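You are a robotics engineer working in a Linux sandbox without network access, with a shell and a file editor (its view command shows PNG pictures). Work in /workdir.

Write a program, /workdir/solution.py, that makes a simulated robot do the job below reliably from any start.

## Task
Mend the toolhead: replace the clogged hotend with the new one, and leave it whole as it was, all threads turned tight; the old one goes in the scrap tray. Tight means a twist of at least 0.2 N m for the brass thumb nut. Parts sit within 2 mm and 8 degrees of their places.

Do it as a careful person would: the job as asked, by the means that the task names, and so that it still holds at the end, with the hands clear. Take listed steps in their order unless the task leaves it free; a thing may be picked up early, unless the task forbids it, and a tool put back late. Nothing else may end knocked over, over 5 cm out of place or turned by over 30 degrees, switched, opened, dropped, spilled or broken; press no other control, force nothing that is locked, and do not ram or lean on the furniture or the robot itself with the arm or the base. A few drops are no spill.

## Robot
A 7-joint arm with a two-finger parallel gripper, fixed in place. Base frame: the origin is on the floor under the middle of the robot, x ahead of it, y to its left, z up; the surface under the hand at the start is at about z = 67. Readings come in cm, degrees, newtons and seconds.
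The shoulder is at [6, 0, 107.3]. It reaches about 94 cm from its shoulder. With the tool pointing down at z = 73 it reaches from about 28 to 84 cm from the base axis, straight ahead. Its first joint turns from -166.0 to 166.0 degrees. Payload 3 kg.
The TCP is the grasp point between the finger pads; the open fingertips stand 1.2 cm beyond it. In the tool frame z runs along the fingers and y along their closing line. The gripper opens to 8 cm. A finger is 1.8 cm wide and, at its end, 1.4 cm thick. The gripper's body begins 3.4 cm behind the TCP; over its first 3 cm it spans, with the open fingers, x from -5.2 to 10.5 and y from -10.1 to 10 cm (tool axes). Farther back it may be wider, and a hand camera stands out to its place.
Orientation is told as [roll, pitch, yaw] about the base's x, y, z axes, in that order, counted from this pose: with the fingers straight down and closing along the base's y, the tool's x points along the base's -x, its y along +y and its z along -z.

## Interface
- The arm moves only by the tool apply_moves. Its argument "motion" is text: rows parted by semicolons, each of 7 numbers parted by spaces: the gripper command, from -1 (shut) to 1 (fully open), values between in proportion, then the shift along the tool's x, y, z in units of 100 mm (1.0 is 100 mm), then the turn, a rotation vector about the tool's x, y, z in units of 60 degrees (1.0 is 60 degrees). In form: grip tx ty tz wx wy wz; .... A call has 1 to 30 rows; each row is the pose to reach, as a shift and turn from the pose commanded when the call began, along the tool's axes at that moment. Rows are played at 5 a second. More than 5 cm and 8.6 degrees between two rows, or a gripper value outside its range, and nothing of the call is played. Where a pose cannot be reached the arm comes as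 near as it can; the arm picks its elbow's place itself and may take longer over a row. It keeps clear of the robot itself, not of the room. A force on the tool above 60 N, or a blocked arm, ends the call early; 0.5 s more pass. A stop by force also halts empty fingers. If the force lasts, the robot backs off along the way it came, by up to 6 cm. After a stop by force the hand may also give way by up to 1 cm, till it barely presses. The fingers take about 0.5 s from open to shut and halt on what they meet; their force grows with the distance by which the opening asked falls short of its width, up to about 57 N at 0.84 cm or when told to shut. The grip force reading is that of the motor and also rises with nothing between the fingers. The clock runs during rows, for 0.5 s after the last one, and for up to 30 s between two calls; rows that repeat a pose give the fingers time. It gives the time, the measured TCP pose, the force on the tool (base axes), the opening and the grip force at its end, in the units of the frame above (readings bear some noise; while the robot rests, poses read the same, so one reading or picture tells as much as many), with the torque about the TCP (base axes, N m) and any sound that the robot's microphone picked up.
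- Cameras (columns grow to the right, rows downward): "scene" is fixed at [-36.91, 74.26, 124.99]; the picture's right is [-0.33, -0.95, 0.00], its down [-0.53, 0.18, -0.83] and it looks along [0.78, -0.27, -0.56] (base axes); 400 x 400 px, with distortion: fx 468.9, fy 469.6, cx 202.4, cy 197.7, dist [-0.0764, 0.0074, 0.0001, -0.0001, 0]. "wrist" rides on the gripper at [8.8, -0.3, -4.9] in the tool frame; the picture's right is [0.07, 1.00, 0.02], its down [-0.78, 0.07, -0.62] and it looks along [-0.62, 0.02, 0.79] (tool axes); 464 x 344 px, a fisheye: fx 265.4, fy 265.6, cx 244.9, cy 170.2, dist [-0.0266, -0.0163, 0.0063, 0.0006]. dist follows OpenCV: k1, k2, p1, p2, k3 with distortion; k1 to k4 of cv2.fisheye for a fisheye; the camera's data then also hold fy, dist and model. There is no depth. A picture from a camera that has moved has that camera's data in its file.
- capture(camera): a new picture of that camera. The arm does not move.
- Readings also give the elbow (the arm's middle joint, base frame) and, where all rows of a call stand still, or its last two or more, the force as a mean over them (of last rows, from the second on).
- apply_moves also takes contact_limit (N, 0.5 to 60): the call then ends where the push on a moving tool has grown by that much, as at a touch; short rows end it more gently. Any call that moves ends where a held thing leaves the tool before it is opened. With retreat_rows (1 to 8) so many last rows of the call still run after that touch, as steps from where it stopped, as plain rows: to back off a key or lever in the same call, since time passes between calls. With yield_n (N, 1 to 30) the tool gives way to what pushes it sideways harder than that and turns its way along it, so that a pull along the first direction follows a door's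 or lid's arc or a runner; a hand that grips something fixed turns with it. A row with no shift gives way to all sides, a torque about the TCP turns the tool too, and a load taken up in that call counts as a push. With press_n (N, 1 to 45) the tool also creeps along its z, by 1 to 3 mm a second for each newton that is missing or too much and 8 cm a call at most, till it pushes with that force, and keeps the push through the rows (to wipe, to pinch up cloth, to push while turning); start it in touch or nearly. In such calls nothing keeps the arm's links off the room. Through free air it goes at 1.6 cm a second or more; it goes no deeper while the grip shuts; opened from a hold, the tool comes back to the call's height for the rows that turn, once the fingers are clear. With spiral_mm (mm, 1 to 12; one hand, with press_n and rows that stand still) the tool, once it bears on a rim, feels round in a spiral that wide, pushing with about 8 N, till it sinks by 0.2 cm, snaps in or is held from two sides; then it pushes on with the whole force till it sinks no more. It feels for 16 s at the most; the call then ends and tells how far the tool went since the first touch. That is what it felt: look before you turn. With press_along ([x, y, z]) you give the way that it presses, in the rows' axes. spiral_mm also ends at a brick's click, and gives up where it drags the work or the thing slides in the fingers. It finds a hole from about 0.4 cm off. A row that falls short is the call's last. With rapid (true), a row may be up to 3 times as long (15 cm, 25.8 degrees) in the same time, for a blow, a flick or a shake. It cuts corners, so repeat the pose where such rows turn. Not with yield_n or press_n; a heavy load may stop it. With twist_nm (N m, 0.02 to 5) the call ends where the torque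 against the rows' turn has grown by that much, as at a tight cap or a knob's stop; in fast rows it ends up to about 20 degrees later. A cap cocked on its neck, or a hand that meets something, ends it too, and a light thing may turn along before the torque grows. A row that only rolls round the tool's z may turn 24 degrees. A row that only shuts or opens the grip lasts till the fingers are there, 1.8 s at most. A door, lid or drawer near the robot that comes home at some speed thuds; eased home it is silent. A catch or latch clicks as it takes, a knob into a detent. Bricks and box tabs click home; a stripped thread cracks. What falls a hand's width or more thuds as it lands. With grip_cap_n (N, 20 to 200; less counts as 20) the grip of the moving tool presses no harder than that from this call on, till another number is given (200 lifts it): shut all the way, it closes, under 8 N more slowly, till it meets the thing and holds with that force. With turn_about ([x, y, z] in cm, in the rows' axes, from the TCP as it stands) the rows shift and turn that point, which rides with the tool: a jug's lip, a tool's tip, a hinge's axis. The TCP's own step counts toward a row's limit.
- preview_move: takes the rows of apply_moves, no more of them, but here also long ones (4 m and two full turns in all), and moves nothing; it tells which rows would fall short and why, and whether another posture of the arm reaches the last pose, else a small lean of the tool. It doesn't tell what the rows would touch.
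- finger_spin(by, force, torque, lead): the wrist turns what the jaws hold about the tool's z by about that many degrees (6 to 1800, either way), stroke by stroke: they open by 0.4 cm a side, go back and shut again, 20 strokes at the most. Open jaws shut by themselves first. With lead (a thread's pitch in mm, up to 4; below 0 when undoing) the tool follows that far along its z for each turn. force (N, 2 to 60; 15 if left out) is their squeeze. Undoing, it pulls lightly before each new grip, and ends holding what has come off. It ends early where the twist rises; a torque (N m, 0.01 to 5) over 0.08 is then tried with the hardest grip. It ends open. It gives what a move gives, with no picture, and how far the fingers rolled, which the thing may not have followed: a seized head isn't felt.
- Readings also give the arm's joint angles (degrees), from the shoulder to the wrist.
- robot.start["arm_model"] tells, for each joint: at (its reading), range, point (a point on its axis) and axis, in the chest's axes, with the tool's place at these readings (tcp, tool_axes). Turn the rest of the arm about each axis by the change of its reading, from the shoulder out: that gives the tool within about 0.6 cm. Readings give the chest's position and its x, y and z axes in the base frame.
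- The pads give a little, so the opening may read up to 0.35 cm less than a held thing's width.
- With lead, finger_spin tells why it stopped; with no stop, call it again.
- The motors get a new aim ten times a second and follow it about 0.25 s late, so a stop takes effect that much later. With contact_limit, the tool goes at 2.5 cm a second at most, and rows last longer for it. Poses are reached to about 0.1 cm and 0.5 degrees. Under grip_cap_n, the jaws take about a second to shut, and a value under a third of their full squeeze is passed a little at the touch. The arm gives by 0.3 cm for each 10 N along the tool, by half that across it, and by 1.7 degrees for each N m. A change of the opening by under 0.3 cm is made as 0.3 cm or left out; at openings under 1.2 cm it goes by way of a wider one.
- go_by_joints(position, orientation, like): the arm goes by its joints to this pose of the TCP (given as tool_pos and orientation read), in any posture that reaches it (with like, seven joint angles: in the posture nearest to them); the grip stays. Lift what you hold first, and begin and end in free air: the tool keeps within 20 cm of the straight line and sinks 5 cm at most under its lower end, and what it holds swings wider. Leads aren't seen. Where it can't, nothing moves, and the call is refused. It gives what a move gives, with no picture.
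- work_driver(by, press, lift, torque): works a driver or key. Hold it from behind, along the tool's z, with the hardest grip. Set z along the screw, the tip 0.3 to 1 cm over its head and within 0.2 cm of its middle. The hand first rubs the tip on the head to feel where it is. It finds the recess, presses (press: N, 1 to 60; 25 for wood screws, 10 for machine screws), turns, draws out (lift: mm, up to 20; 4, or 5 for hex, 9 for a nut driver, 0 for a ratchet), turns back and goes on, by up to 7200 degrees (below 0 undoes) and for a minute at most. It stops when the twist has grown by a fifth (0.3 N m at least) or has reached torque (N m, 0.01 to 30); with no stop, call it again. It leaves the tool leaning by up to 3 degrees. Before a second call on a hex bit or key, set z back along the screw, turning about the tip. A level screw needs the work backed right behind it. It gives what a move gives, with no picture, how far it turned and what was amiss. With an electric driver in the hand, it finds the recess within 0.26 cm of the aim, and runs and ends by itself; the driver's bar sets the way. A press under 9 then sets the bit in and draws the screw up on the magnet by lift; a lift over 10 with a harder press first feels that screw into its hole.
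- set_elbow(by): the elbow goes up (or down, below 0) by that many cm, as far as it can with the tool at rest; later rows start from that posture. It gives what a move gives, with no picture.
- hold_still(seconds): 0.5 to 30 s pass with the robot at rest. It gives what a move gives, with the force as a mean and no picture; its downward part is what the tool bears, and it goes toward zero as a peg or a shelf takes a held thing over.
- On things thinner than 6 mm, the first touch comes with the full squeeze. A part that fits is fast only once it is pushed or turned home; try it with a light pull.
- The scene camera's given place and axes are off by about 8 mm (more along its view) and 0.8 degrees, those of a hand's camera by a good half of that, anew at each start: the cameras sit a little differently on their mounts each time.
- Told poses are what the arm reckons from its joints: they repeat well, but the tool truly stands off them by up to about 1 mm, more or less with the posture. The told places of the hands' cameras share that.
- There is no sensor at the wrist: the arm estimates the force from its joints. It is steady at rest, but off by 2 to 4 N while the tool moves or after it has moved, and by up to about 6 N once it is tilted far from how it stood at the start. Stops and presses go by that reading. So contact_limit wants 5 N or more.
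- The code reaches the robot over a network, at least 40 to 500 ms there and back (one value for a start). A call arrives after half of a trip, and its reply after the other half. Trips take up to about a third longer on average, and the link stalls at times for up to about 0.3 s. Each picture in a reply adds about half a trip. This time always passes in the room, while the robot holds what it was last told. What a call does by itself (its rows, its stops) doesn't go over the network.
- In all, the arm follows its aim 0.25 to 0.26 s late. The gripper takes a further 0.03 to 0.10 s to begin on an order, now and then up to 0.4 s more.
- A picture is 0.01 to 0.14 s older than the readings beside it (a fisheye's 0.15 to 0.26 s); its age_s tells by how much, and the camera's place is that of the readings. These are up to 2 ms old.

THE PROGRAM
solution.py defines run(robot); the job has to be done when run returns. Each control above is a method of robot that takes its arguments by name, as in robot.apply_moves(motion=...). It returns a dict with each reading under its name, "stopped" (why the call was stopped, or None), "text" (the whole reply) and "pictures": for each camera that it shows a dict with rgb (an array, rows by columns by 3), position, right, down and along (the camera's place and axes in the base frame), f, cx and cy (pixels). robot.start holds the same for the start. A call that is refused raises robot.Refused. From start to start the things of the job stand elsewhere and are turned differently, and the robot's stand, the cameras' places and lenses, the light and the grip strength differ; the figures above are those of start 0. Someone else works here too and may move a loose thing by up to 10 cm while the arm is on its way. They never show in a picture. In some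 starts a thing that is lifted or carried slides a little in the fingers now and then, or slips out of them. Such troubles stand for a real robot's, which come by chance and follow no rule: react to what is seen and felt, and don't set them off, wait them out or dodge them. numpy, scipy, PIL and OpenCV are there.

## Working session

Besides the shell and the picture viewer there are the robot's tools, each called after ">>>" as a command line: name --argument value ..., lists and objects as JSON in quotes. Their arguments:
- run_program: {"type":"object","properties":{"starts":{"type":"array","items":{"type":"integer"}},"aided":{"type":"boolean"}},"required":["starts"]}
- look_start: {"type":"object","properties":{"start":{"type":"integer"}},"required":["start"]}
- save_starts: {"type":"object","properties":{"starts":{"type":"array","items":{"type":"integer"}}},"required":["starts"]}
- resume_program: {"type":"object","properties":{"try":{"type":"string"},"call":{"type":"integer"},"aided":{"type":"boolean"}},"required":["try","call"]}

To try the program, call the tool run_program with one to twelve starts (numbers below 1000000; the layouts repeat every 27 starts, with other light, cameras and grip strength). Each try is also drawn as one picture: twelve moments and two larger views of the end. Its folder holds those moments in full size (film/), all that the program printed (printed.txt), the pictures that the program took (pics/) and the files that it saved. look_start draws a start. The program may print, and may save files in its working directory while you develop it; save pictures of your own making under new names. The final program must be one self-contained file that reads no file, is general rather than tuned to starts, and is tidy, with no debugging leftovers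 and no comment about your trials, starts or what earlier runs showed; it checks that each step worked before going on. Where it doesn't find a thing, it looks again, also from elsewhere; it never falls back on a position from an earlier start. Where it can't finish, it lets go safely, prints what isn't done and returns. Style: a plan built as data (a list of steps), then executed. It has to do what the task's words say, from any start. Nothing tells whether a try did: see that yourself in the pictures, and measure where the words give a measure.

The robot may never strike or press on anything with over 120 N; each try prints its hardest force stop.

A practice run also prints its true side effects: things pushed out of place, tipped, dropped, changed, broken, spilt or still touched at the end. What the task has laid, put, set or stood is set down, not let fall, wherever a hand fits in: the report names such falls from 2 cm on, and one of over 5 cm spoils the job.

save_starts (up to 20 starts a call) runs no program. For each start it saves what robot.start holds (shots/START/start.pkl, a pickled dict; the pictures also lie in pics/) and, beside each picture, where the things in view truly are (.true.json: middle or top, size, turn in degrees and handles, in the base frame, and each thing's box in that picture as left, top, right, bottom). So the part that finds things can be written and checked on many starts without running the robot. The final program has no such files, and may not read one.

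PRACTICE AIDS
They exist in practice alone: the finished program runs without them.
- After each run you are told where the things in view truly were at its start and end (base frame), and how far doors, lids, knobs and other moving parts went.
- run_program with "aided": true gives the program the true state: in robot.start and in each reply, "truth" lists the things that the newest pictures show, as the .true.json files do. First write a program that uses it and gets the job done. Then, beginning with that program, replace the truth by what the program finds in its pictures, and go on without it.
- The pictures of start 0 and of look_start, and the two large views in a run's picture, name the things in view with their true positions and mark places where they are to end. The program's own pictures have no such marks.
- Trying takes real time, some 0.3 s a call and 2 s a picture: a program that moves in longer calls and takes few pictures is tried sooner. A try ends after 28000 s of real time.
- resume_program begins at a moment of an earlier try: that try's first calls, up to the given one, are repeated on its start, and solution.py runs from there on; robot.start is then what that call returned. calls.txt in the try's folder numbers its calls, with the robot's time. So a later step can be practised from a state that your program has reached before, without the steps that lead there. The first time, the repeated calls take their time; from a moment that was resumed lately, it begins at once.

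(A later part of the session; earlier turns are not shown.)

```bash
cd /workdir; cat src/50_arm.py src/60_handler.py
```

```text
# ---------------------------------------------------------------- the arm

SHOULDER = np.array([6.0, 0.0, 107.3])
WRIST_MIDDLE, WRIST_PLAY = -45.0, 140.0  # the last joint's range, less a margin


class Setback(Exception):
    """A step has not worked, and may be tried again."""


def upright(point, yaw, lean=0.0, roll=0.0):
    """A tool pose with the fingers down. The camera looks along yaw; a lean raises it."""
    return shift(*point) @ turn(z=yaw) @ DOWN @ turn(x=roll) @ turn(y=lean)


def yaw_and_tilt(tool):
    """A tool pose's turn about the vertical, and its tilt as a rotation vector."""
    rotation = Rotation.from_matrix((tool @ DOWN)[:3, :3])
    yaw = 2 * np.degrees(np.arctan2(*rotation.as_quat()[2:]))
    return yaw, (Rotation.from_euler("z", -yaw, degrees=True) * rotation).as_rotvec(degrees=True)


def wrist_angle(tool, near=WRIST_MIDDLE):
    """About where the last joint stands in a tool pose."""
    return near + wrap(heading(tool[:3, 3] - SHOULDER) - yaw_and_tilt(tool)[0] - near)


def comfortable(tool):
    """Whether the arm reaches a tool pose well within its joints' ranges."""
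    outward = unit((tool[:3, 3] - SHOULDER) * [1, 1, 0])
    stretch = norm(apply(tool, [0, 0, -20.7]) - 8.8 * outward - SHOULDER)
    return (tool[2, 2] < -0.65 and tool[:3, 2] @ outward > -0.42 and stretch < 70.5
            and abs(wrist_angle(tool) - WRIST_MIDDLE) < WRIST_PLAY)


class Arm:
    """Moves the hand by poses in the base frame, and keeps the latest readings."""

    def __init__(self, robot):
        self.robot, self.reading = robot, robot.start
        self.aim = self.pose                     # the pose last commanded
        self.opening = self.reading["grip_width"]  # the opening last commanded
        self.eye = np.eye(4)                     # the camera's true pose against its told one

    @property
    def pose(self):
        return tool_pose(self.reading)

    def look(self):
        self.reading = self.robot.hold_still(seconds=0.5)
        picture = self.robot.capture(camera="wrist")["pictures"]["wrist"]
        keep(picture, self)  #dev
        return View(picture, hand(self.pose, self.reading["grip_width"]), self.eye)

    def play(self, rows, **options):
        """Plays rows of (opening, shift, turn) in cm and degrees; tells whether all were played."""
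        rows = np.array(rows, float)
        scaled = rows / [4, 10, 10, 10, 60, 60, 60] - [1, 0, 0, 0, 0, 0, 0]
        scaled[:, 0] = np.clip(scaled[:, 0], -1, 1)
        motion = "; ".join(" ".join(f"{value:.5f}" for value in row) for row in scaled)
        self.reading = self.robot.apply_moves(motion=motion, **options)
        self.opening = rows[-1, 0]
        self.aim = self.aim @ shift(*rows[-1, 1:4]) @ turn(*rows[-1, 4:])
        off = inv(self.aim) @ self.pose
        played = not self.reading["stopped"] and norm(off[:3, 3]) < 0.8 and np.trace(off) > 3.995
        if not played:
            self.aim = self.pose
        return played

    def open(self, opening):
        self.play([(opening, 0, 0, 0, 0, 0, 0)])
        return self.reading["grip_width"]

    def line(self, goal, pace):
        """Poses, a row apart, to the goal; the hand turns the way that its last joint allows."""
        (yaw, tilt), (_, last_tilt) = yaw_and_tilt(self.aim), yaw_and_tilt(goal)
        here, way = self.aim[:3, 3], goal[:3, 3] - self.aim[:3, 3]
        swing = (wrap(heading(goal[:3, 3] - SHOULDER) - heading(here - SHOULDER))
                 + wrist_angle(self.aim, self.reading["joint angles"][6]) - wrist_angle(goal))
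        count = int(max(norm(way) / pace, np.hypot(swing, norm(last_tilt - tilt)) / 7.5)) + 1
        return [shift(*here + part * way) @ turn(z=yaw + part * swing)
                @ turn(*tilt + part * (last_tilt - tilt)) @ DOWN for part in np.linspace(0, 1, count + 1)]

    def follow(self, poses, pace, **options):
        """Goes through the poses at up to pace cm a row; tells whether it has arrived."""
        path = [self.aim]
        for pose in poses:
            way = pose[:3, 3] - path[-1][:3, 3]
            count = int(norm(way) / pace / 1.2) + 1
            path += [shift(*way * (step / count - 1)) @ pose for step in range(1, count + 1)]
        for first in range(1, len(path), 30):
            steps = [inv(self.aim) @ pose for pose in path[first:first + 30]]
            rows = [(self.opening, *step[:3, 3], *Rotation.from_matrix(step[:3, :3]).as_rotvec(degrees=True))
                    for step in steps]
            if not self.play(rows, **options):
                return False
        return True

    def move(self, goal, pace=3.5, **options):
        return self.follow(self.line(goal, pace)[1:], pace, **options)

    def feel(self, goal, pace=0.3, limit=6.0):
        """Moves gently to the goal, or till it touches something; tells whether it has arrived."""
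        for _ in range(3):
            before = self.pose[:3, 3]
            if self.move(goal, pace, contact_limit=limit):
                return True
            if norm(self.pose[:3, 3] - before) < 0.1:
                break
        return False

    def approach(self, goal, heights):
        """Comes down over the goal by these heights, and learns meanwhile by how much the arm
        falls beside its aim. Gives the aim that makes up for it."""
        aim = goal
        for height in heights:
            if self.feel(shift(z=height) @ aim):
                aim = shift(*0.8 * (goal - self.pose)[:2, 3]) @ aim
        return aim

    def raise_elbow(self):
        """Brings the elbow back up, once turning the hand has swung it aside."""
        if abs(self.reading["joint angles"][2]) > 35:
            self.reading = self.robot.set_elbow(by=20)
            self.aim = self.pose


# ---------------------------------------------------------------- handling things

FIRM, LIGHT = 0.9, 0.45  # how far under a thing's width the fingers are sent, for two strengths
LEANS = (-28, 48)        # how far the hand can lean with its fingertips on the bench

# Where the toolhead is looked for: degrees round from where the hand starts, and cm from the shoulder.
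SCAN = [(0, 48), (-30, 48), (-60, 48), (-20, 58), (15, 58), (45, 48), (10, 42), (-40, 42), (-90, 48), (-45, 56)]
# Places to look from, in the toolhead's frame: x, y, z, yaw and lean of the hand.
MEASURING_VIEWS = [(0, 0, 17, 0, 0), (1, -1, 11, -50, 0), (0, 0, 12, 0, -15), (2, 0, 10, 0, 0),
                   (0, 0, 12, 0, 20), (0, 1, 11, 70, 0), (-1, 0, 11, 140, 0)]
SURVEY_VIEWS = [(-1, 10, 24, 0, 0), (-5, 8, 24, 0, 20), (-5, -10, 24, 0, 20), (-1, -12, 24, 0, 0)]
SEARCH_VIEWS = [(2, -4, 16, 90, 10), (0, 0, 18, 160, 10), (2, 6, 16, -50, 10), (0, -20, 20, 60, 10)]


class Handler:
    """Finds, takes, carries and sets down the parts."""

    def __init__(self, robot):
        self.arm = Arm(robot)
        self.home = self.arm.pose[:3, 3]
        self.scene = None
        self.held, self.grip, self.width = None, None, 0.0  # grip: its pose in the tool's frame
        self.missed = []  # the tool poses of grips that have failed

    def hull(self, opening):
        """Points on the hand and on what it holds, in the tool's frame."""
        bodies = hand(np.eye(4), opening) + [(CAMERA, np.eye(4))]
        if self.held:
            bodies.append((self.held.shape, self.grip))
        return np.vstack([apply(pose, shape.skin) for shape, pose in bodies])

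    def check_hold(self):
        """Keeps track of the held part, and notices when it has left the fingers."""
        part, reading = self.held, self.arm.reading
        if not part:
            return
        part.pose = self.arm.pose @ self.grip
        if "left the tool" in str(reading["stopped"]) or reading["grip_width"] < self.width - 0.4:
            self.width = self.arm.open(0.0)
            if self.width < 0.25:
                self.held = None
                raise Setback(f"the {part.name} has slipped out of the fingers")

    def travel(self, goal):
        """Goes to the goal, or stops above it, rising no more than it takes to clear everything."""
        pace = 2.0 if self.held else 3.5
        heights = self.scene.heights(but=self.held, margin=0.75)
        hull = self.hull(max(self.arm.opening, self.arm.reading["grip_width"]))
        path = np.array(self.arm.line(goal, pace))
        needed = path[:, 2, 3] + [self.scene.sink(heights, apply(pose, hull)) + 0.7 for pose in path]
        needed = ndimage.maximum_filter1d(needed, 3)
        arch = np.minimum(np.maximum.accumulate(needed), np.maximum.accumulate(needed[::-1])[::-1])
        path[:, 2, 3] = np.maximum(path[:, 2, 3], arch)
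        arrived = self.arm.follow(path, pace)
        self.check_hold()
        if not arrived:
            self.arm.raise_elbow()
            raise Setback("the arm has not got where it was sent")

    def look_from(self, x, y, z, yaw, lean):
        if not self.held:
            self.arm.opening = 8.0
        self.travel(self.scene.head @ upright((x, y, z), yaw, lean))
        return self.arm.look()

    def look_at(self, part, yaw=0):
        x, y, _ = apply(inv(self.scene.head), part.pose[:3, 3]) + apply(turn(z=yaw), [1.5, 0, 0])
        return self.look_from(x, y, 6 + part.shape.radius, yaw, 0)

    def find(self, part):
        """Looks for the part where it was, then all over the bench; a new place is checked closely."""
        before = part.pose
        views = itertools.chain([] if before is None else [self.look_at(part)],
                                (self.look_from(*place) for place in SURVEY_VIEWS + SEARCH_VIEWS))
        for view in views:
            if not self.scene.locate(part, [view]):
                continue
            truth(part)  #dev
            if before is not None and np.allclose(part.pose, before, atol=0.25):
                return
            side = self.look_at(part, 60)
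            helpful = [side] if self.scene.locate(part, [side]) else []
            if self.scene.locate(part, helpful + [self.look_at(part)]) or helpful:
                truth(part)  #dev
                return
        part.pose = None
        raise Setback(f"the {part.name} is nowhere to be seen")

    def choose_grip(self, part):
        """The best grip that leaves the hand clear: the part's pose in it, its width, the opening."""
        heights, options = self.scene.heights(but=part, margin=CELL), []
        hulls = {}
        for drawback, grip, width in part.grips():
            tool = part.pose @ inv(grip)
            if not comfortable(tool):
                continue
            drawback += 0.02 * abs(wrist_angle(tool)) + 100 * (not part.is_square(part.gripped(grip)))
            drawback += 60 * sum(np.allclose(tool, missed, atol=0.3) for missed in self.missed)
            for gap, short in itertools.product((1.2, 0.6), (0, 0.2, 0.4, 0.6)):
                if width + gap not in hulls:
                    hulls[width + gap] = self.hull(width + gap)
                sink = self.scene.sink(heights, apply(tool @ shift(z=-short), hulls[width + gap])) + 0.1
                cost = drawback + 60 * short - 20 * gap + 2000 * max(sink, 0)
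                options.append((cost, sink, shift(z=short) @ grip, width, width + gap))
        cost, sink, *choice = min(options, key=lambda option: option[0], default=(0, 1))
        log("grip", part.name, cost, sink, choice)  #dev
        if sink > 0.5:
            raise Setback(f"there is no room for the fingers at the {part.name}")
        return choice

    def take(self, part):
        """Picks the part up from wherever it lies now."""
        if self.held is part:
            return
        self.find(part)
        grip, width, self.arm.opening = self.choose_grip(part)
        self.travel(part.pose @ inv(grip) @ shift(z=-3.5))
        if not self.scene.confirm(part, [self.arm.look()]):
            raise Setback(f"the {part.name} is no longer where it was")
        truth(part)  #dev
        grip, width, self.arm.opening = self.choose_grip(part)
        tool = part.pose @ inv(grip)
        self.travel(tool @ shift(z=-2.5))
        self.arm.feel(tool @ shift(z=-2.0), 0.5)
        self.arm.feel(tool, 0.4)
        short = norm((self.arm.pose - tool)[:3, 3])
        if short > 0.35 or abs(self.arm.open(width - FIRM) - width) > 0.45:
            self.missed.append(tool)
            self.back_off(width + 1.2)
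            raise Setback(f"the fingers have not got hold of the {part.name}")
        self.hold(part)
        lifted = self.arm.feel(shift(z=1.6) @ self.arm.aim, 0.4, 15)
        self.check_hold()
        if not lifted:
            self.arm.feel(tool)
            self.let_go()
            raise Setback(f"the {part.name} is caught")

    def hold(self, part):
        self.held, self.width = part, self.arm.reading["grip_width"]
        self.grip = part.gripped(inv(self.arm.pose) @ part.pose)

    def check_grip(self, view):
        """Measures how the held part sits in the fingers, where it may have slid; tells whether
        it could be made out."""
        self.check_hold()
        grip = self.scene.in_hand(self.held, view, self.arm.pose, self.grip)
        if grip is not None:
            self.grip = self.held.gripped(grip)
            self.check_hold()  #dev
            truth(self.held)  #dev
        return grip is not None

    def back_off(self, opening):
        self.arm.open(opening)
        self.arm.move(self.arm.aim @ shift(z=-3.0), 1.5)

    def let_go(self):
        self.check_hold()
        self.held = None
        self.back_off(self.width + 1.0)

    def set_down(self, place):
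        """Lowers the held part onto the place, as upright as the hand allows, and lets go."""
        self.check_grip(self.arm.look())
        part, up = self.held, self.grip[:3, 2]
        lean = np.clip(np.degrees(np.arctan2(up[0], -up[2])), *LEANS)
        roll = np.clip(-np.degrees(np.arcsin(up[1])), -15, 15)
        heights, hull = self.scene.heights(but=part), self.hull(self.width + 1.0)
        options = []
        for yaw in range(0, 360, 10):
            tool = place @ upright((0, 0, 0), yaw, lean, roll)
            lowest = apply(tool, hull)[:, 2].min()
            tool = shift(*(place - tool @ self.grip)[:2, 3], place[2, 3] - lowest) @ tool
            askew = angle_between((tool @ self.grip)[:3, 1], self.scene.head[:3, 1])
            sink = self.scene.sink(heights, apply(tool, hull))
            options.append((askew + 500 * max(sink, 0) + 1000 * (not comfortable(tool)), tool))
        tool = min(options, key=lambda option: option[0])[1]
        self.travel(shift(z=1.2) @ tool)
        self.arm.feel(shift(z=0.5) @ tool, 0.5)
        self.arm.feel(shift(z=-1.0) @ tool, 0.2)
        self.check_hold()
        high = (self.arm.pose - tool)[2, 3]
        log("set_down", part.name, lean, roll, high)  #dev
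        if not -0.8 < high < 0.8:
            self.arm.move(shift(z=2) @ self.arm.aim)
            return False
        self.let_go()
        return True

    def set_aside(self, part):
        """Puts the part on a free place of the bench."""
        self.take(part)
        place = self.scene.free_place(part)
        if place is None:
            raise Setback("there is no free place on the bench")
        if not self.set_down(place):
            self.scene.bare &= norm(apply(self.scene.head, self.scene.cells) - place[:3, 3], axis=-1) > 3
            raise Setback(f"something is in the way under the {part.name}")

    def take_square(self, part):
        """Gets the part into the grip in which it is fitted, by way of the bench if need be."""
        for _ in range(5):
            self.take(part)
            if self.check_grip(self.arm.look()) and part.is_square(self.grip):
                return
            self.set_aside(part)
        raise Setback(f"the {part.name} cannot be taken squarely")

    def insert(self, part, seat, depth, nudges, took=lambda: True):
        """Lowers the part to a seat, given in the toolhead's frame, that it enters by depth.
        Where it stands on an edge instead, or took() denies, it is tried a little to the side."""
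        self.take_square(part)
        above = shift(z=depth + 0.7) @ self.scene.head @ seat
        self.travel(above @ inv(self.grip))
        for nudge in nudges:
            self.arm.feel(above @ inv(self.grip), 0.5)
            view = self.arm.look()
            if not (self.check_grip(view) and part.is_square(self.grip)):
                break
            goal = self.scene.head_in(view) @ shift(*nudge) @ seat @ inv(self.grip)
            aim = self.arm.approach(goal, [depth + 0.45, depth + 0.2])
            self.arm.feel(shift(z=-0.35) @ aim, 0.15, 7)
            self.check_hold()
            log("insert", part.name, nudge, (inv(self.scene.head) @ self.arm.pose - inv(self.scene.head) @ goal)[:3, 3])  #dev
            truth(part)  #dev
            if (self.arm.pose - goal)[2, 3] < 0.2 and took():
                return
            self.arm.feel(shift(z=(goal - self.arm.aim)[2, 3] + depth + 0.7) @ self.arm.aim, 0.5, 20)
        self.set_aside(part)
        raise Setback(f"the {part.name} has not gone into its place")
```

```bash
cd /workdir; cat src/70_job.py src/80_plan.py dev/tail.py dev/build.sh dev/v.py
```

```text
# ---------------------------------------------------------------- the steps of the job

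STROKE = np.linspace(0, 239, 11)  # the rows of one stroke of the wrist
PITCH = 0.088                     # of the studs, at the design's size
TIGHT = 0.33                      # N m; well over the 0.2 asked, as the reading is noisy


class Job(Handler):

    def find_toolhead(self):
        """Looks round for the toolhead, and takes its size from two more views at different heights."""
        for swing, reach in SCAN:
            yaw = heading(self.home - SHOULDER) + swing
            point = SHOULDER + apply(turn(z=yaw), [reach, 0, (self.home - SHOULDER)[2]])
            self.arm.opening = 8.0
            self.arm.move(upright(point, yaw, 10))
            self.arm.raise_elbow()
            views = [self.arm.look()]
            palette = Palette(views[0])
            poses = [spot_toolhead(views[0], palette)]
            for above in ((0, -3, 27), (0, 3, 17)):
                if poses[-1] is not None:
                    self.arm.move(poses[-1] @ upright(above, 0, 10))
                    self.arm.raise_elbow()
                    views.append(self.arm.look())
                    poses.append(spot_toolhead(views[-1], palette))
            if poses[-1] is None:
                continue
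            far, near = ((pose - view.pose)[:3, 3] for pose, view in zip(poses[1:], views[1:]))
            size = (views[2].pose - views[1].pose)[:3, 3] @ (far - near) / norm(far - near) ** 2
            log("size", size)  #dev
            if 0.8 < size < 1.25:
                self.scene = Scene(shift(*(size - 1) * near) @ poses[-1], size, palette)
                return
        raise Setback("the toolhead is nowhere to be seen")

    def measure_toolhead(self):
        """Fits the toolhead's pose and size, and the camera's seat on the hand, to views from all
        round; a touch on the fan gives the height."""
        views = [self.look_from(*place) for place in MEASURING_VIEWS]
        self.calibrate(views, 0.0, 0.7, (14, 10, 6, 4, 3))
        self.arm.opening = 0.0
        touch = self.scene.head @ upright((0, 0, self.scene.size * (POST_TOP + FAN_TOP) + TIP), 90)
        self.travel(shift(z=1.5) @ touch)
        self.arm.feel(shift(z=-1.2) @ touch, 0.2)
        self.arm.move(shift(z=-0.12) @ self.arm.aim)
        rise = (self.arm.pose - touch)[2, 3]
        self.arm.move(shift(z=4) @ touch)
        if abs(rise) > 1.0:
            raise Setback("the fan is not felt where it is seen")
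        self.calibrate(views, rise, 0.003, (8, 4, 2, 2))
        self.scene.palette.learn(views, self.scene.bodies())

    def calibrate(self, views, rise, doubt, reaches):
        """Renews the scene from the views; the fan's top is higher by rise, give or take doubt."""
        scene, eye, top = self.scene, self.arm.eye, POST_TOP + FAN_TOP
        fan = scene.head @ shift(z=scene.size * top + rise)

        def build(x):
            for view in views:
                view.eye = eye @ shift(*x[5:8]) @ turn(*x[8:11])
            return assembly(fan @ shift(*x[:3]) @ turn(z=x[3]) @ grow(scene.size + x[4]) @ shift(z=-top), x[11:])

        spread = [0.6, 0.6, doubt, 2, 0.03] + [0.5] * 3 + [0.6] * 3 + [0.1] * 2
        x, confirmed = fit(views, build, spread, reaches, scene.bodies()[-1:])
        log("calibrate", rise, x, confirmed)  #dev
        if confirmed < 0.45:
            raise Setback("the views of the toolhead do not agree")
        size = scene.size + x[4]
        self.scene = Scene(build(x)[0][1] @ grow(1 / size), size, scene.palette)
        self.arm.eye = views[0].eye
        truth(self.scene.parts["shroud"])  #dev

    def survey(self):
        """Maps the bench, and makes sure that the tray and the new hotend are there."""
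        scene, new = self.scene, self.scene.parts["new hotend"]
        views = [self.look_from(*place) for place in SURVEY_VIEWS]
        scene.map_bench(views)
        more = (self.look_from(*place) for place in SEARCH_VIEWS)
        if not any(scene.measure_tray(view) for view in itertools.chain(views, more)):
            raise Setback("the scrap tray is nowhere to be seen")
        if not any(scene.locate(new, [view]) for view in views[::-1]):
            self.find(new)
        truth(new), truth(scene.parts["scrap tray"])  #dev
        scene.map_bench(views)

    def at_nut(self, nut, wrist=None, yaw=0.0, deeper=0.0):
        """Brings the open fingers round a nut on its stud, with their tips just above the fan."""
        size = self.scene.size
        point = (*nut.seat[:2, 3], size * (POST_TOP + FAN_TOP) + TIP + 0.12 - deeper)
        if wrist is not None:
            yaw = wrist_angle(self.scene.head @ upright(point, 0)) - wrist
        tool = self.scene.head @ upright(point, yaw)
        self.width = size * nut.holds[0][1]
        self.arm.open(self.width + 0.8)
        if norm((self.arm.aim - tool)[:2, 3]) > 0.4:
            self.travel(tool)
        else:
            self.arm.move(shift(z=max((tool - self.arm.aim)[2, 3], 0)) @ self.arm.aim)
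            self.arm.move(shift(z=(self.arm.aim - tool)[2, 3]) @ tool)
        if not self.arm.feel(tool, 0.4):
            self.back_off(self.width + 1.2)
            raise Setback(f"the fingers do not get round the {nut.name}")

    def stroke(self, sense, squeeze, **options):
        """Opens the fingers, winds them back, grips the nut and turns it (sense 1 does it up)."""
        rows = [(self.width + 0.7, 0, 0, 0, 0, 0, -sense * angle) for angle in STROKE]
        rows += [(self.width - squeeze, 0, 0, 0, 0, 0, -sense * angle) for angle in STROKE[::-1]]
        return self.arm.play(rows, **options)

    def on_thread(self, pull):
        """Whether the gripped nut resists a light pull. If it doesn't, it stays lifted."""
        aim = self.arm.aim
        self.arm.follow([shift(z=pull) @ aim] * 2, 1.0)
        lag = pull - (self.arm.pose - aim)[2, 3]
        log("lag", lag, self.arm.reading["wrist_force"], nutz())  #dev
        held_back = lag > 0.35 * pull or not self.arm.move(shift(z=1.2) @ aim, 0.3, contact_limit=8)
        if held_back:
            self.arm.move(aim)
        return held_back

    def unscrew(self, nut):
        """Breaks the nut loose with a deep grip, then turns it by strokes till it lifts off."""
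        self.at_nut(nut, yaw=60, deeper=0.5)
        if abs(self.arm.open(self.width - FIRM) - self.width) > 0.4:
            raise Setback(f"the {nut.name} is not between the fingers")
        self.arm.move(self.arm.aim @ turn(z=-60))
        self.at_nut(nut, WRIST_MIDDLE - 120)
        for _ in range(24):
            if not self.stroke(-1, FIRM):
                break
            if not self.on_thread(0.45):
                nut.pose = self.scene.head @ shift(*nut.seat[:2, 3], self.scene.size * STUD_TOP + 1.1)
                self.hold(nut)
                self.check_hold()
                return
        raise Setback(f"the {nut.name} has not come off")

    def scrap(self, part):
        """Lays the part in the scrap tray."""
        bin_ = self.scene.parts["scrap tray"]
        self.find(bin_)
        self.take(part)
        self.travel(shift(*(bin_.pose - part.pose)[:2, 3], 2) @ self.arm.aim)
        if not self.scene.confirm(bin_, [self.arm.look()]):
            raise Setback("the scrap tray is no longer where it was")
        if not self.set_down(shift(*bin_.pose[:2, 3], self.scene.bench + 0.4)):
            raise Setback("the tray's floor is not where it was expected")
        self.find(part)
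        if norm((part.pose - bin_.pose)[:2, 3]) > 3:
            raise Setback(f"the {part.name} is not in the tray")

    def refit(self, part):
        """Puts the hotend or the shroud in its place, and checks how it sits."""
        self.insert(part, part.seat, self.scene.size * part.entry, part.nudges)
        self.let_go()
        view = self.look_from(2, 0, 9, 0, 0)
        seen = self.scene.confirm(part, [view])
        off = inv(self.scene.head_in(view) @ part.seat) @ part.pose
        log("sits", part.name, seen, off[:3, 3], angle_between(off[:3, 2], UP))  #dev
        truth(part)  #dev
        if not seen or norm(off[:3, 3]) > 0.3 or angle_between(off[:3, 2], UP) > 7:
            raise Setback(f"the {part.name} does not sit right")
        part.pose = self.scene.head @ part.seat

    def start_nut(self, nut):
        """Sets the nut on its stud and turns it, still in the same grip, till the thread holds."""
        def caught():
            axis, pressed = shift(*nut.pose[:3, 3]), shift(z=-0.12) @ self.arm.aim
            angles = np.linspace(0, wrist_angle(pressed) - WRIST_MIDDLE - 120, 30)
            self.arm.follow([axis @ turn(z=angle) @ inv(axis) @ pressed for angle in angles], 1.0)
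            self.arm.move(shift(z=0.08) @ self.arm.aim)
            self.check_hold()
            return self.on_thread(0.4)

        top = shift(*nut.seat[:2, 3], self.scene.size * STUD_TOP - 0.1) @ turn(z=135)
        self.insert(nut, top, 0.1, nut.nudges, caught)
        self.held, nut.pose = None, self.scene.head @ top

    def gap(self, nut):
        """How far the nut on its stud stands above its seat."""
        self.arm.open(self.width + 1.6)
        view = self.arm.look()
        seat = self.scene.head_in(view) @ nut.seat
        found = []
        for start in np.arange(0, 0.9, 0.2):
            def build(x):
                return [(nut.shape, seat @ shift(x[0], x[1], start + x[2]))]

            x, confirmed = fit([view], build, [0.004, 0.004, 0.2], (5, 3, 2), self.scene.bodies(but=nut))
            found.append((confirmed, start + x[2]))
        confirmed, gap = max(found)
        log("gap", nut.name, gap, confirmed, nutz())  #dev
        if confirmed < 0.25:
            raise Setback(f"the {nut.name} is not seen on its stud")
        nut.pose = self.scene.head @ nut.seat @ shift(z=gap)
        return gap

    def run_down(self, nut):
        """Turns the nut down with so light a grip that the fingers slip once it is seated."""
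        advance = self.scene.size * PITCH * STROKE[-1] / 360
        for _ in range(6):
            self.at_nut(nut, WRIST_MIDDLE + 120)
            gap = self.gap(nut)
            for _ in range(max(2, round(gap / advance) - 1)):
                if not self.stroke(1, LIGHT, twist_nm=0.45):
                    break
                log("stroke", self.arm.reading["torque"], nutz())  #dev
            if gap < 1.5 * advance:
                return
        raise Setback(f"the {nut.name} does not go down")

    def twists(self, count, step):
        """Turns on by small steps, and gives the twist felt after each."""
        for _ in range(count):
            self.arm.move(self.arm.aim @ turn(z=step))
            yield self.arm.reading["torque"][2]

    def tighten(self, nut):
        """Runs the nut down, then pulls it up with a deep, firm grip till it is felt to be tight."""
        self.run_down(nut)
        self.at_nut(nut, yaw=125, deeper=0.5)
        idle = np.mean(list(self.twists(8, 1.0)))
        self.arm.open(self.width - FIRM)
        felt = [0.0] * 3
        for twist in self.twists(26, 2.5):
            felt.append(twist - idle)
            if np.mean(felt[-4:]) > TIGHT:
                break
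        log("tight", idle, np.array(felt[3:]), nutz())  #dev
        self.back_off(self.width + 0.8)
        log("after", nutz())  #dev
        if np.mean(felt[-4:]) <= TIGHT and np.mean(felt[-16:]) < 0.28:
            raise Setback(f"the {nut.name} is not tight yet")
        print(f"{nut.name} tightened to about {np.mean(felt[-3:]):.2f} N m")

    def inspect(self):
        """Withdraws the hand, and checks from above that everything is where it belongs."""
        view = self.look_from(-2, 5, 20, 0, 5)
        for name in ("shroud", "right nut", "left nut"):
            if not self.scene.confirm(self.scene.parts[name], [view]):
                raise Setback(f"the {name} is not seen in its place")

    def give_up(self):
        """Sets down what is held, and takes the hand clear."""
        try:
            if self.held:
                self.set_aside(self.held)
        except (Setback, self.arm.robot.Refused):
            self.arm.feel(shift(z=-12) @ self.arm.aim, 0.5)
        self.arm.open(min(self.arm.reading["grip_width"] + 1.0, 8.0))
        if self.scene:
            self.arm.move(shift(z=self.scene.bench + 20 - self.arm.aim[2, 3]) @ self.arm.aim)


# ---------------------------------------------------------------- the plan

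PLAN = [
    ("find the toolhead", Job.find_toolhead),
    ("measure the toolhead", Job.measure_toolhead),
    ("look over the bench", Job.survey),
    ("unscrew the right nut", Job.unscrew, "right nut"),
    ("set the right nut aside", Job.set_aside, "right nut"),
    ("unscrew the left nut", Job.unscrew, "left nut"),
    ("set the left nut aside", Job.set_aside, "left nut"),
    ("take off the shroud", Job.set_aside, "shroud"),
    ("put the clogged hotend in the scrap tray", Job.scrap, "clogged hotend"),
    ("fit the new hotend", Job.refit, "new hotend"),
    ("put the shroud back", Job.refit, "shroud"),
    ("start the right nut", Job.start_nut, "right nut"),
    ("tighten the right nut", Job.tighten, "right nut"),
    ("start the left nut", Job.start_nut, "left nut"),
    ("tighten the left nut", Job.tighten, "left nut"),
    ("check the finished toolhead", Job.inspect),
]
ATTEMPTS = 6


def carry_out(job, what, step, *names):
    """Does one step of the plan, and again after a setback; tells whether it has worked."""
    for _ in range(ATTEMPTS):
        try:
            log("=====", what)  #dev
            step(job, *(job.scene.parts[name] for name in names))
            return True
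        except (Setback, job.arm.robot.Refused) as setback:
            print(f"{what}: {setback}")
    return False


def run(robot):
    job = Job(robot)
    DEV["job"] = job  #dev
    for done, step in enumerate(PLAN):
        if not carry_out(job, *step):
            job.give_up()
            print("Not done: " + "; ".join(what for what, *_ in PLAN[done:]))
            return
    print("The toolhead is mended.")


# ======================= development only =======================
import pickle, time as _time, traceback, builtins
np.set_printoptions(linewidth=250, precision=2, suppress=True)
DEV = dict(t=0, truth={}, shots=[], job=None, n=0)
_LOG = open('log.txt', 'w')
def log(*a):
    f = lambda x: f'{x:.2f}' if isinstance(x, (float, np.floating)) else str(x).replace('\n', '')
    _LOG.write(f"{DEV['t']:6.1f} " + ' '.join(f(x) for x in a) + '\n'); _LOG.flush()
def print(*a): log('PRINT', *a); builtins.print(*a)
def keep(pic, arm):
    p = dict(pic); j = DEV['job']; sc = j.scene
    p.update(tag=str(DEV['t']), truth=DEV['all'], p=arm.pose[:3, 3], R=arm.pose[:3, :3], w=arm.reading['grip_width'], eye=arm.eye)
    if sc: p.update(head=sc.head, size=sc.size, tones=sc.palette.tones.copy(), poses={k: v.pose for k, v in sc.parts.items()}, held=j.held and j.held.name, grip=j.grip,
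                    tray=sc.parts['scrap tray'].solids if 'scrap tray' in sc.parts else None)
    DEV['shots'].append(p); log('shot', len(DEV['shots']) - 1)
_N = {'shroud': ('fan shroud', .75), 'right nut': ('brass thumb nut', .915), 'left nut': ('brass thumb nut', .915), 'new hotend': ('new hotend', 0), 'clogged hotend': ('clogged hotend', 0), 'scrap tray': ('scrap tray', 1.3)}
def truth(part):
    name, z = _N[part.name]; sc = DEV['job'].scene; c = apply(part.pose, [0, 0, z * part.size]); H = inv(sc.head)
    ts = [t for t in DEV['all'] or [] if t['name'] == name and 'centre' in t]
    tilt = angle_between(part.pose[:3, 2], UP)
    if not ts: return log('  est', part.name, apply(H, c), 'yaw', heading((H @ part.pose)[:, 0]), 'tilt', tilt)
    t = min(ts, key=lambda t: norm(c - t['centre']))
    log('  est', part.name, apply(H, c), 'true', apply(H, t['centre']), 'err', H[:3, :3] @ (c - t['centre']), 'dyaw', wrap(heading(part.pose[:, 0]) - t['yaw'] - 90), 'tilt', tilt, t['foot_top_z'])
def nutz(): return [(t['foot_top_z'][0], t['yaw']) for t in DEV['all'] or [] if t['name'] == 'brass thumb nut']
class Spy:
    def __init__(s, r): s.r = r; s.start = r.start; s.Refused = r.Refused; DEV['all'] = r.start.get('truth')
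    def __getattr__(s, name):
        def call(**kw):
            try: l = getattr(s.r, name)(**kw)
            except s.Refused as e: log('REFUSED', name, e, kw); raise
            DEV['all'] = l.get('truth'); DEV['n'] += 1
            if 'tool_pos' in l:
                DEV['t'] = l['time_s']; j = DEV['job']
                t = [x for x in l['text'].split('\n') if not x.startswith(('chest', 'elbow', 'joint', 'time_s', 'tool_pos', 'orientation', 'wrist_force', 'torque', 'grip_width', 'grasp_force', 'mean'))]
                T = (inv(j.scene.head) if j.scene else np.eye(4)) @ tool_pose(l); y, tl = yaw_and_tilt(T)
                log('    .', DEV['n'], name[:5], T[:3, 3], f'{wrap(y):.1f}', tl[:2].round(1), 'F', l['wrist_force'], 'T', l['torque'][2], 'w', l['grip_width'], l['grasp_force'], np.round(l['joint angles']).astype(int), l['stopped'] or '', ' / '.join(t)[:200])
            return l
        return call
_run = run
def run(robot):
    c0 = _time.process_time()
    try: _run(Spy(robot))
    except Exception: log(traceback.format_exc().replace('\n', ' | ')); raise
    finally:
        log('cpu', _time.process_time() - c0); pickle.dump(DEV['shots'], open('shots.pkl', 'wb')); sc = DEV['job'].scene
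        if sc: np.savez_compressed('map.npz', bare=sc.bare, clutter=sc.clutter, heights=sc.heights())
#!/bin/bash
# build.sh [final] | build.sh dev [extra.py]
cd /workdir
if [ "$1" = final ]; then cat src/*.py | grep -v '#dev$' > solution.py; else cat src/*.py dev/tail.py $2 > solution.py; fi
python -m py_compile solution.py && wc -l solution.py
import sys,glob,time; sys.path.insert(0,'/workdir/dev')
from cam import *; from mont import mont
for _f in sorted(glob.glob('/workdir/src/*.py')): exec(compile(open(_f).read(),_f,'exec'))
np.set_printoptions(linewidth=250,precision=2,suppress=True)
def tp(p):
    T=np.eye(4); T[:3,:3]=p['R']; T[:3,3]=p['p']; return T
def mk(p,eye=None):
    v=View(p,hand(tp(p),p['w']),p.get('eye',np.eye(4)) if eye is None else eye); v.tool=tp(p); v.pic=p; return v
def draw(v,bodies,others=(),sc=3,reach=2,crop=True,handm=False):
    im=cv2.resize(np.clip(v.rgb,0,255).astype(np.uint8),None,fx=sc,fy=sc,interpolation=cv2.INTER_CUBIC); P=[]
    if handm:
        g=np.stack(np.meshgrid(np.arange(0,464,4),np.arange(0,344,4)),-1).reshape(-1,2)
        for q in g[(v.paints([],g)[1]==1)|~v.covers(g)]: cv2.circle(im,tuple(int((a+.5)*sc) for a in q),1,(255,0,255),-1)
    for b in bodies:
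        pts,n,seen,cl=v.edges(b,[*bodies,*others],reach,3.0); px=v.project(apply(b[1],pts)); P.append(px)
        for a,s,c in zip(px,seen,cl):
            A=tuple(int((q+.5)*sc) for q in a); B=tuple(int((q+.5)*sc) for q in s)
            if c>0.4: cv2.line(im,A,B,(255,255,0),1)
            cv2.circle(im,A,1,(0,255,0) if c>0.4 and norm(a-s)<1 else (255,0,0) if c>0.4 else (0,120,255),-1)
    if crop and P and len(np.vstack(P)):
        P=np.vstack(P); lo=np.maximum(P.min(0)-12,0)*sc; hi=(P.max(0)+12)*sc; im=im[int(lo[1]):int(hi[1]),int(lo[0]):int(hi[0])]
    return im
def things(tr,name): return [t for t in (tr or []) if t['name']==name and 'centre' in t]
def eyeof(e): return shift(*e[:3])@turn(*e[3:6])
```

```bash
cd /workdir; cut -c1-260 runs/019_start4/log.txt
```

```text
   0.0 ===== find the toolhead
   3.6     . 1 apply [-11.43  44.73 101.7 ] 111.6 [-0.2  9.9] F [0.1, 0.3, -1.7] T 0.20 w 8.00 0.00 [108  -2   3 128   0  64   0]  
   4.7     . 2 hold_ [-11.42  44.74 101.68] 111.3 [-0.2  9.9] F [0.0, 0.3, -1.7] T 0.21 w 8.00 0.00 [108  -2   3 128   0  64   0]  
   4.7 shot 0
   7.2     . 4 apply [ 13.34  47.47 101.65] 81.3 [ 0.4 10.2] F [0.1, 0.7, 0.1] T 0.21 w 8.00 0.00 [ 89  -2  -8 128   0  65   0]  
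   8.3     . 5 hold_ [ 13.31  47.48 101.66] 81.4 [ 0.2 10.2] F [0.3, 1.2, 0.1] T 0.18 w 8.00 0.00 [ 90  -2  -8 128   0  65   0]  
   8.3 shot 1
  11.0     . 7 apply [23.88 68.94 96.11] 49.0 [ 0.  10.1] F [1.5, 0.2, -0.8] T 0.26 w 8.00 0.10 [ 82  42 -11  71  12  77  20]  
  12.1     . 8 hold_ [23.86 68.92 96.13] 49.1 [-0.  10.1] F [1.5, 0.4, -0.8] T 0.26 w 8.00 0.00 [ 82  42 -11  71  12  77  20]  
  12.1 shot 2
  14.2     . 10 apply [19.42 72.84 86.09] 49.1 [-0.1 10.1] F [0.6, 1.4, 0.7] T 0.12 w 8.00 0.00 [83 56 -8 62 12 72 24]  
  15.3     . 11 hold_ [19.38 72.8  86.08] 49.1 [-0.  10.1] F [0.5, 1.1, 0.6] T 0.09 w 8.00 0.00 [83 56 -8 62 12 72 24]  
  15.3 shot 3
  15.3 size 0.98
  15.3 ===== measure the toolhead
  17.0     . 13 apply [ 0.05  0.03 16.95] 0.1 [-0.1 -0. ] F [2.1, -0.7, -0.2] T 0.12 w 8.00 0.00 [ 87  45 -12  82  11  53  23]  
  18.1     . 14 hold_ [ 0.05  0.07 16.94] 0.1 [-0.2  0.1] F [1.5, -0.7, -0.5] T 0.10 w 8.00 0.00 [ 87  45 -12  82  11  54  23]  
  18.1 shot 4
  20.6     . 16 apply [ 1.04 -0.95 10.98] -50.1 [-0.2  0.2] F [-0.7, -1.8, -0.8] T 0.21 w 8.00 0.10 [ 91  53 -19  79  20  51  68]  
  21.6     . 17 hold_ [ 1.03 -0.96 11.  ] -49.9 [-0.2  0.2] F [-0.5, -1.8, -0.8] T 0.21 w 8.00 0.10 [ 91  53 -19  80  20  51  68]  
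  21.6 shot 5
  24.2     . 19 apply [-0.04  0.08 11.99] 0.1 [ -0.2 -15.3] F [1.1, 2.1, -1.3] T 0.06 w 8.00 0.00 [ 92  46 -16  95   6  27  29]  
  25.3     . 20 hold_ [-0.05  0.1  12.  ] 0.0 [ -0.2 -15.2] F [1.1, 2.1, -1.3] T 0.06 w 8.00 0.00 [ 92  46 -16  95   6  27  29]  
  25.3 shot 6
  26.9     . 22 apply [1.97 0.07 9.98] 0.2 [ 0.1 -0. ] F [1.3, 2.0, -0.5] T 0.01 w 8.00 0.00 [84 55 -9 75 10 50 23]  
  28.0     . 23 hold_ [1.98 0.07 9.98] 0.2 [ 0.1 -0.2] F [1.7, 2.2, -0.4] T 0.04 w 8.00 0.00 [84 55 -9 75 10 50 23]  
  28.0 shot 7
  29.6     . 25 apply [-0.03  0.13 12.02] 0.3 [-0. 20.] F [0.6, -0.3, 0.4] T 0.13 w 8.00 0.00 [78 65 -4 50 13 83 22]  
  30.7     . 26 hold_ [-0.    0.03 11.98] 0.2 [ 0.  20.2] F [1.1, -0.6, -0.4] T 0.09 w 8.00 0.10 [77 66 -4 50 13 83 22]  
  30.7 shot 8
  33.9     . 28 apply [ 0.02  1.07 10.97] 70.0 [-0.  -0.1] F [1.2, 0.9, -0.3] T 0.09 w 8.00 0.00 [ 76  51   3  80  -3  48 -39]  
  35.0     . 29 hold_ [-0.02  1.04 11.  ] 69.9 [-0.  -0.1] F [1.6, 1.4, -0.4] T 0.15 w 8.00 0.00 [ 76  51   3  80  -3  48 -39]  
  35.0 shot 9
  38.0     . 31 apply [-0.97  0.06 10.95] 140.3 [ 0.3 -0. ] F [1.2, 0.1, -0.8] T 0.04 w 8.00 0.20 [  66   50   15   84  -16   48 -103]  
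  39.1     . 32 hold_ [-0.96  0.09 10.99] 140.0 [ 0.2 -0. ] F [1.3, 0.3, -0.7] T 0.01 w 8.00 0.20 [  66   50   15   84  -16   48 -102]  
  39.1 shot 10
  39.1 calibrate 0.00 [-0.07 -0.18  0.32 -0.    0.01 -0.25  0.04 -0.51 -0.21  0.28 -0.13  0.15  0.04] 0.81
  39.1   est shroud [0.   0.   4.39] true [-0.05  0.03  4.32] err [ 0.05 -0.03  0.07] dyaw -0.15 tilt 0.00 [73.6, 75.1]
  43.6     . 34 apply [-0.01  0.07  7.89] 90.1 [-0.  -0.2] F [2.2, 1.2, -0.7] T 0.06 w 0.00 44.20 [ 72  54   6  81  -7  46 -58]  
  46.4     . 35 apply [0.05 0.13 6.41] 90.3 [-0.  -0.1] F [1.1, 0.6, -1.6] T 0.12 w 0.00 44.20 [ 72  55   6  80  -7  45 -58] stopped in row 11: the force on the tool changed by as much as was asked; the commanded pose now lies on the row's line, as far along a
  47.7     . 36 apply [-0.    0.07  6.42] 90.3 [-0.  -0.1] F [1.3, 0.6, -1.6] T 0.21 w 0.00 44.90 [ 72  55   6  80  -8  45 -58] stopped in row 4: the force on the tool changed by as much as was asked; the commanded pose now lies on the row's line, as far along
  48.5     . 37 apply [0.   0.07 6.42] 90.3 [-0.  -0.1] F [1.4, 0.4, 0.2] T 0.21 w 0.00 44.60 [ 72  55   6  80  -8  45 -58]  
  49.7     . 38 apply [-0.01  0.01 10.34] 89.8 [-0.  -0.1] F [0.9, 0.7, -1.4] T -0.06 w 0.00 44.50 [ 72  51   7  82  -7  47 -57]  
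  49.7 calibrate 0.04 [-0.   -0.   -0.   -0.   -0.   -0.    0.04  0.02  0.06 -0.    0.    0.15  0.04] 0.83
  49.7   est shroud [0.   0.   4.37] true [ 0.02 -0.05  4.26] err [-0.02  0.05  0.11] dyaw -0.15 tilt 0.00 [73.6, 75.1]
  49.7 ===== look over the bench
  54.9     . 39 apply [-1.01 10.09 23.98] -0.5 [-0.4 -0.1] F [0.0, 0.6, -0.7] T 0.10 w 7.94 0.10 [88 49 -6 63  5 68 34]  
  56.0     . 40 hold_ [-0.93 10.03 23.94] -0.2 [-0.3 -0.1] F [0.0, 1.3, -0.4] T 0.06 w 7.94 0.10 [88 50 -6 63  5 68 34]  
  56.0 shot 11
  57.8     . 42 apply [-4.96  8.   24.04] -0.2 [ 0.  19.9] F [0.2, -0.8, 0.0] T 0.08 w 7.94 0.10 [82 55 -1 52 12 91 32]  
  58.9     . 43 hold_ [-4.96  8.   24.05] -0.2 [-0. 20.] F [0.1, -0.3, 0.0] T 0.15 w 7.94 0.20 [82 55 -1 52 12 91 32]  
  58.9 shot 12
  61.1     . 45 apply [-5.06 -9.92 23.99] -0.2 [ 0.1 20. ] F [0.9, 0.6, 0.8] T 0.07 w 7.94 0.10 [75 34 -7 87 11 78 16]  
  62.2     . 46 hold_ [-5.04 -9.93 23.98] -0.2 [-0. 20.] F [1.3, 0.0, 1.1] T 0.08 w 7.94 0.00 [75 34 -7 87 11 78 16]  
  62.2 shot 13
  63.9     . 48 apply [ -1.07 -11.99  24.09] -0.3 [-0.1  0.1] F [1.9, 0.2, -2.0] T -0.02 w 7.94 0.10 [ 77  28 -10 100   6  53  17]  
  65.0     . 49 hold_ [ -1.08 -12.01  24.04] -0.3 [-0.1  0.1] F [1.8, 0.3, -2.6] T 0.04 w 7.94 0.00 [ 77  28 -10 100   6  53  17]  
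  65.0 shot 14
  65.0 tray (11.584186553955078, 8.513574600219727) [ 0.21  0.09 -0.11 -0.03 -0.03 -0.  ] 0.85
  65.0 refine new hotend 1 [ 0.1  -0.04 -0.02  0.37  0.75  0.12] 0.58 1.67
  65.0 refine new hotend 1 [-0.04 -0.35 -0.28 -0.73  3.69 10.95] 0.57 1.65
  65.0 refine new hotend 1 [  0.05   0.2    0.13  -0.77  -1.82 -10.13] 0.51 1.48
  65.0 refine new hotend 1 [ -0.08   0.38   0.27  -0.8   -5.45 -16.7 ] 0.38 0.95
  65.0   est new hotend [7.66 0.5  1.01] true [7.56 0.44 1.06] err [ 0.09  0.06 -0.06] dyaw 0.12 tilt 0.84 [70.0, 72.1]
  65.0   est scrap tray [ 0.07 13.73  1.3 ] true [-0.05 13.71  1.26] err [0.12 0.02 0.04] dyaw 0.07 tilt 0.00 [70.0, 72.6]
  65.0 PRINT The toolhead is mended.
  65.0 cpu 6.81
```

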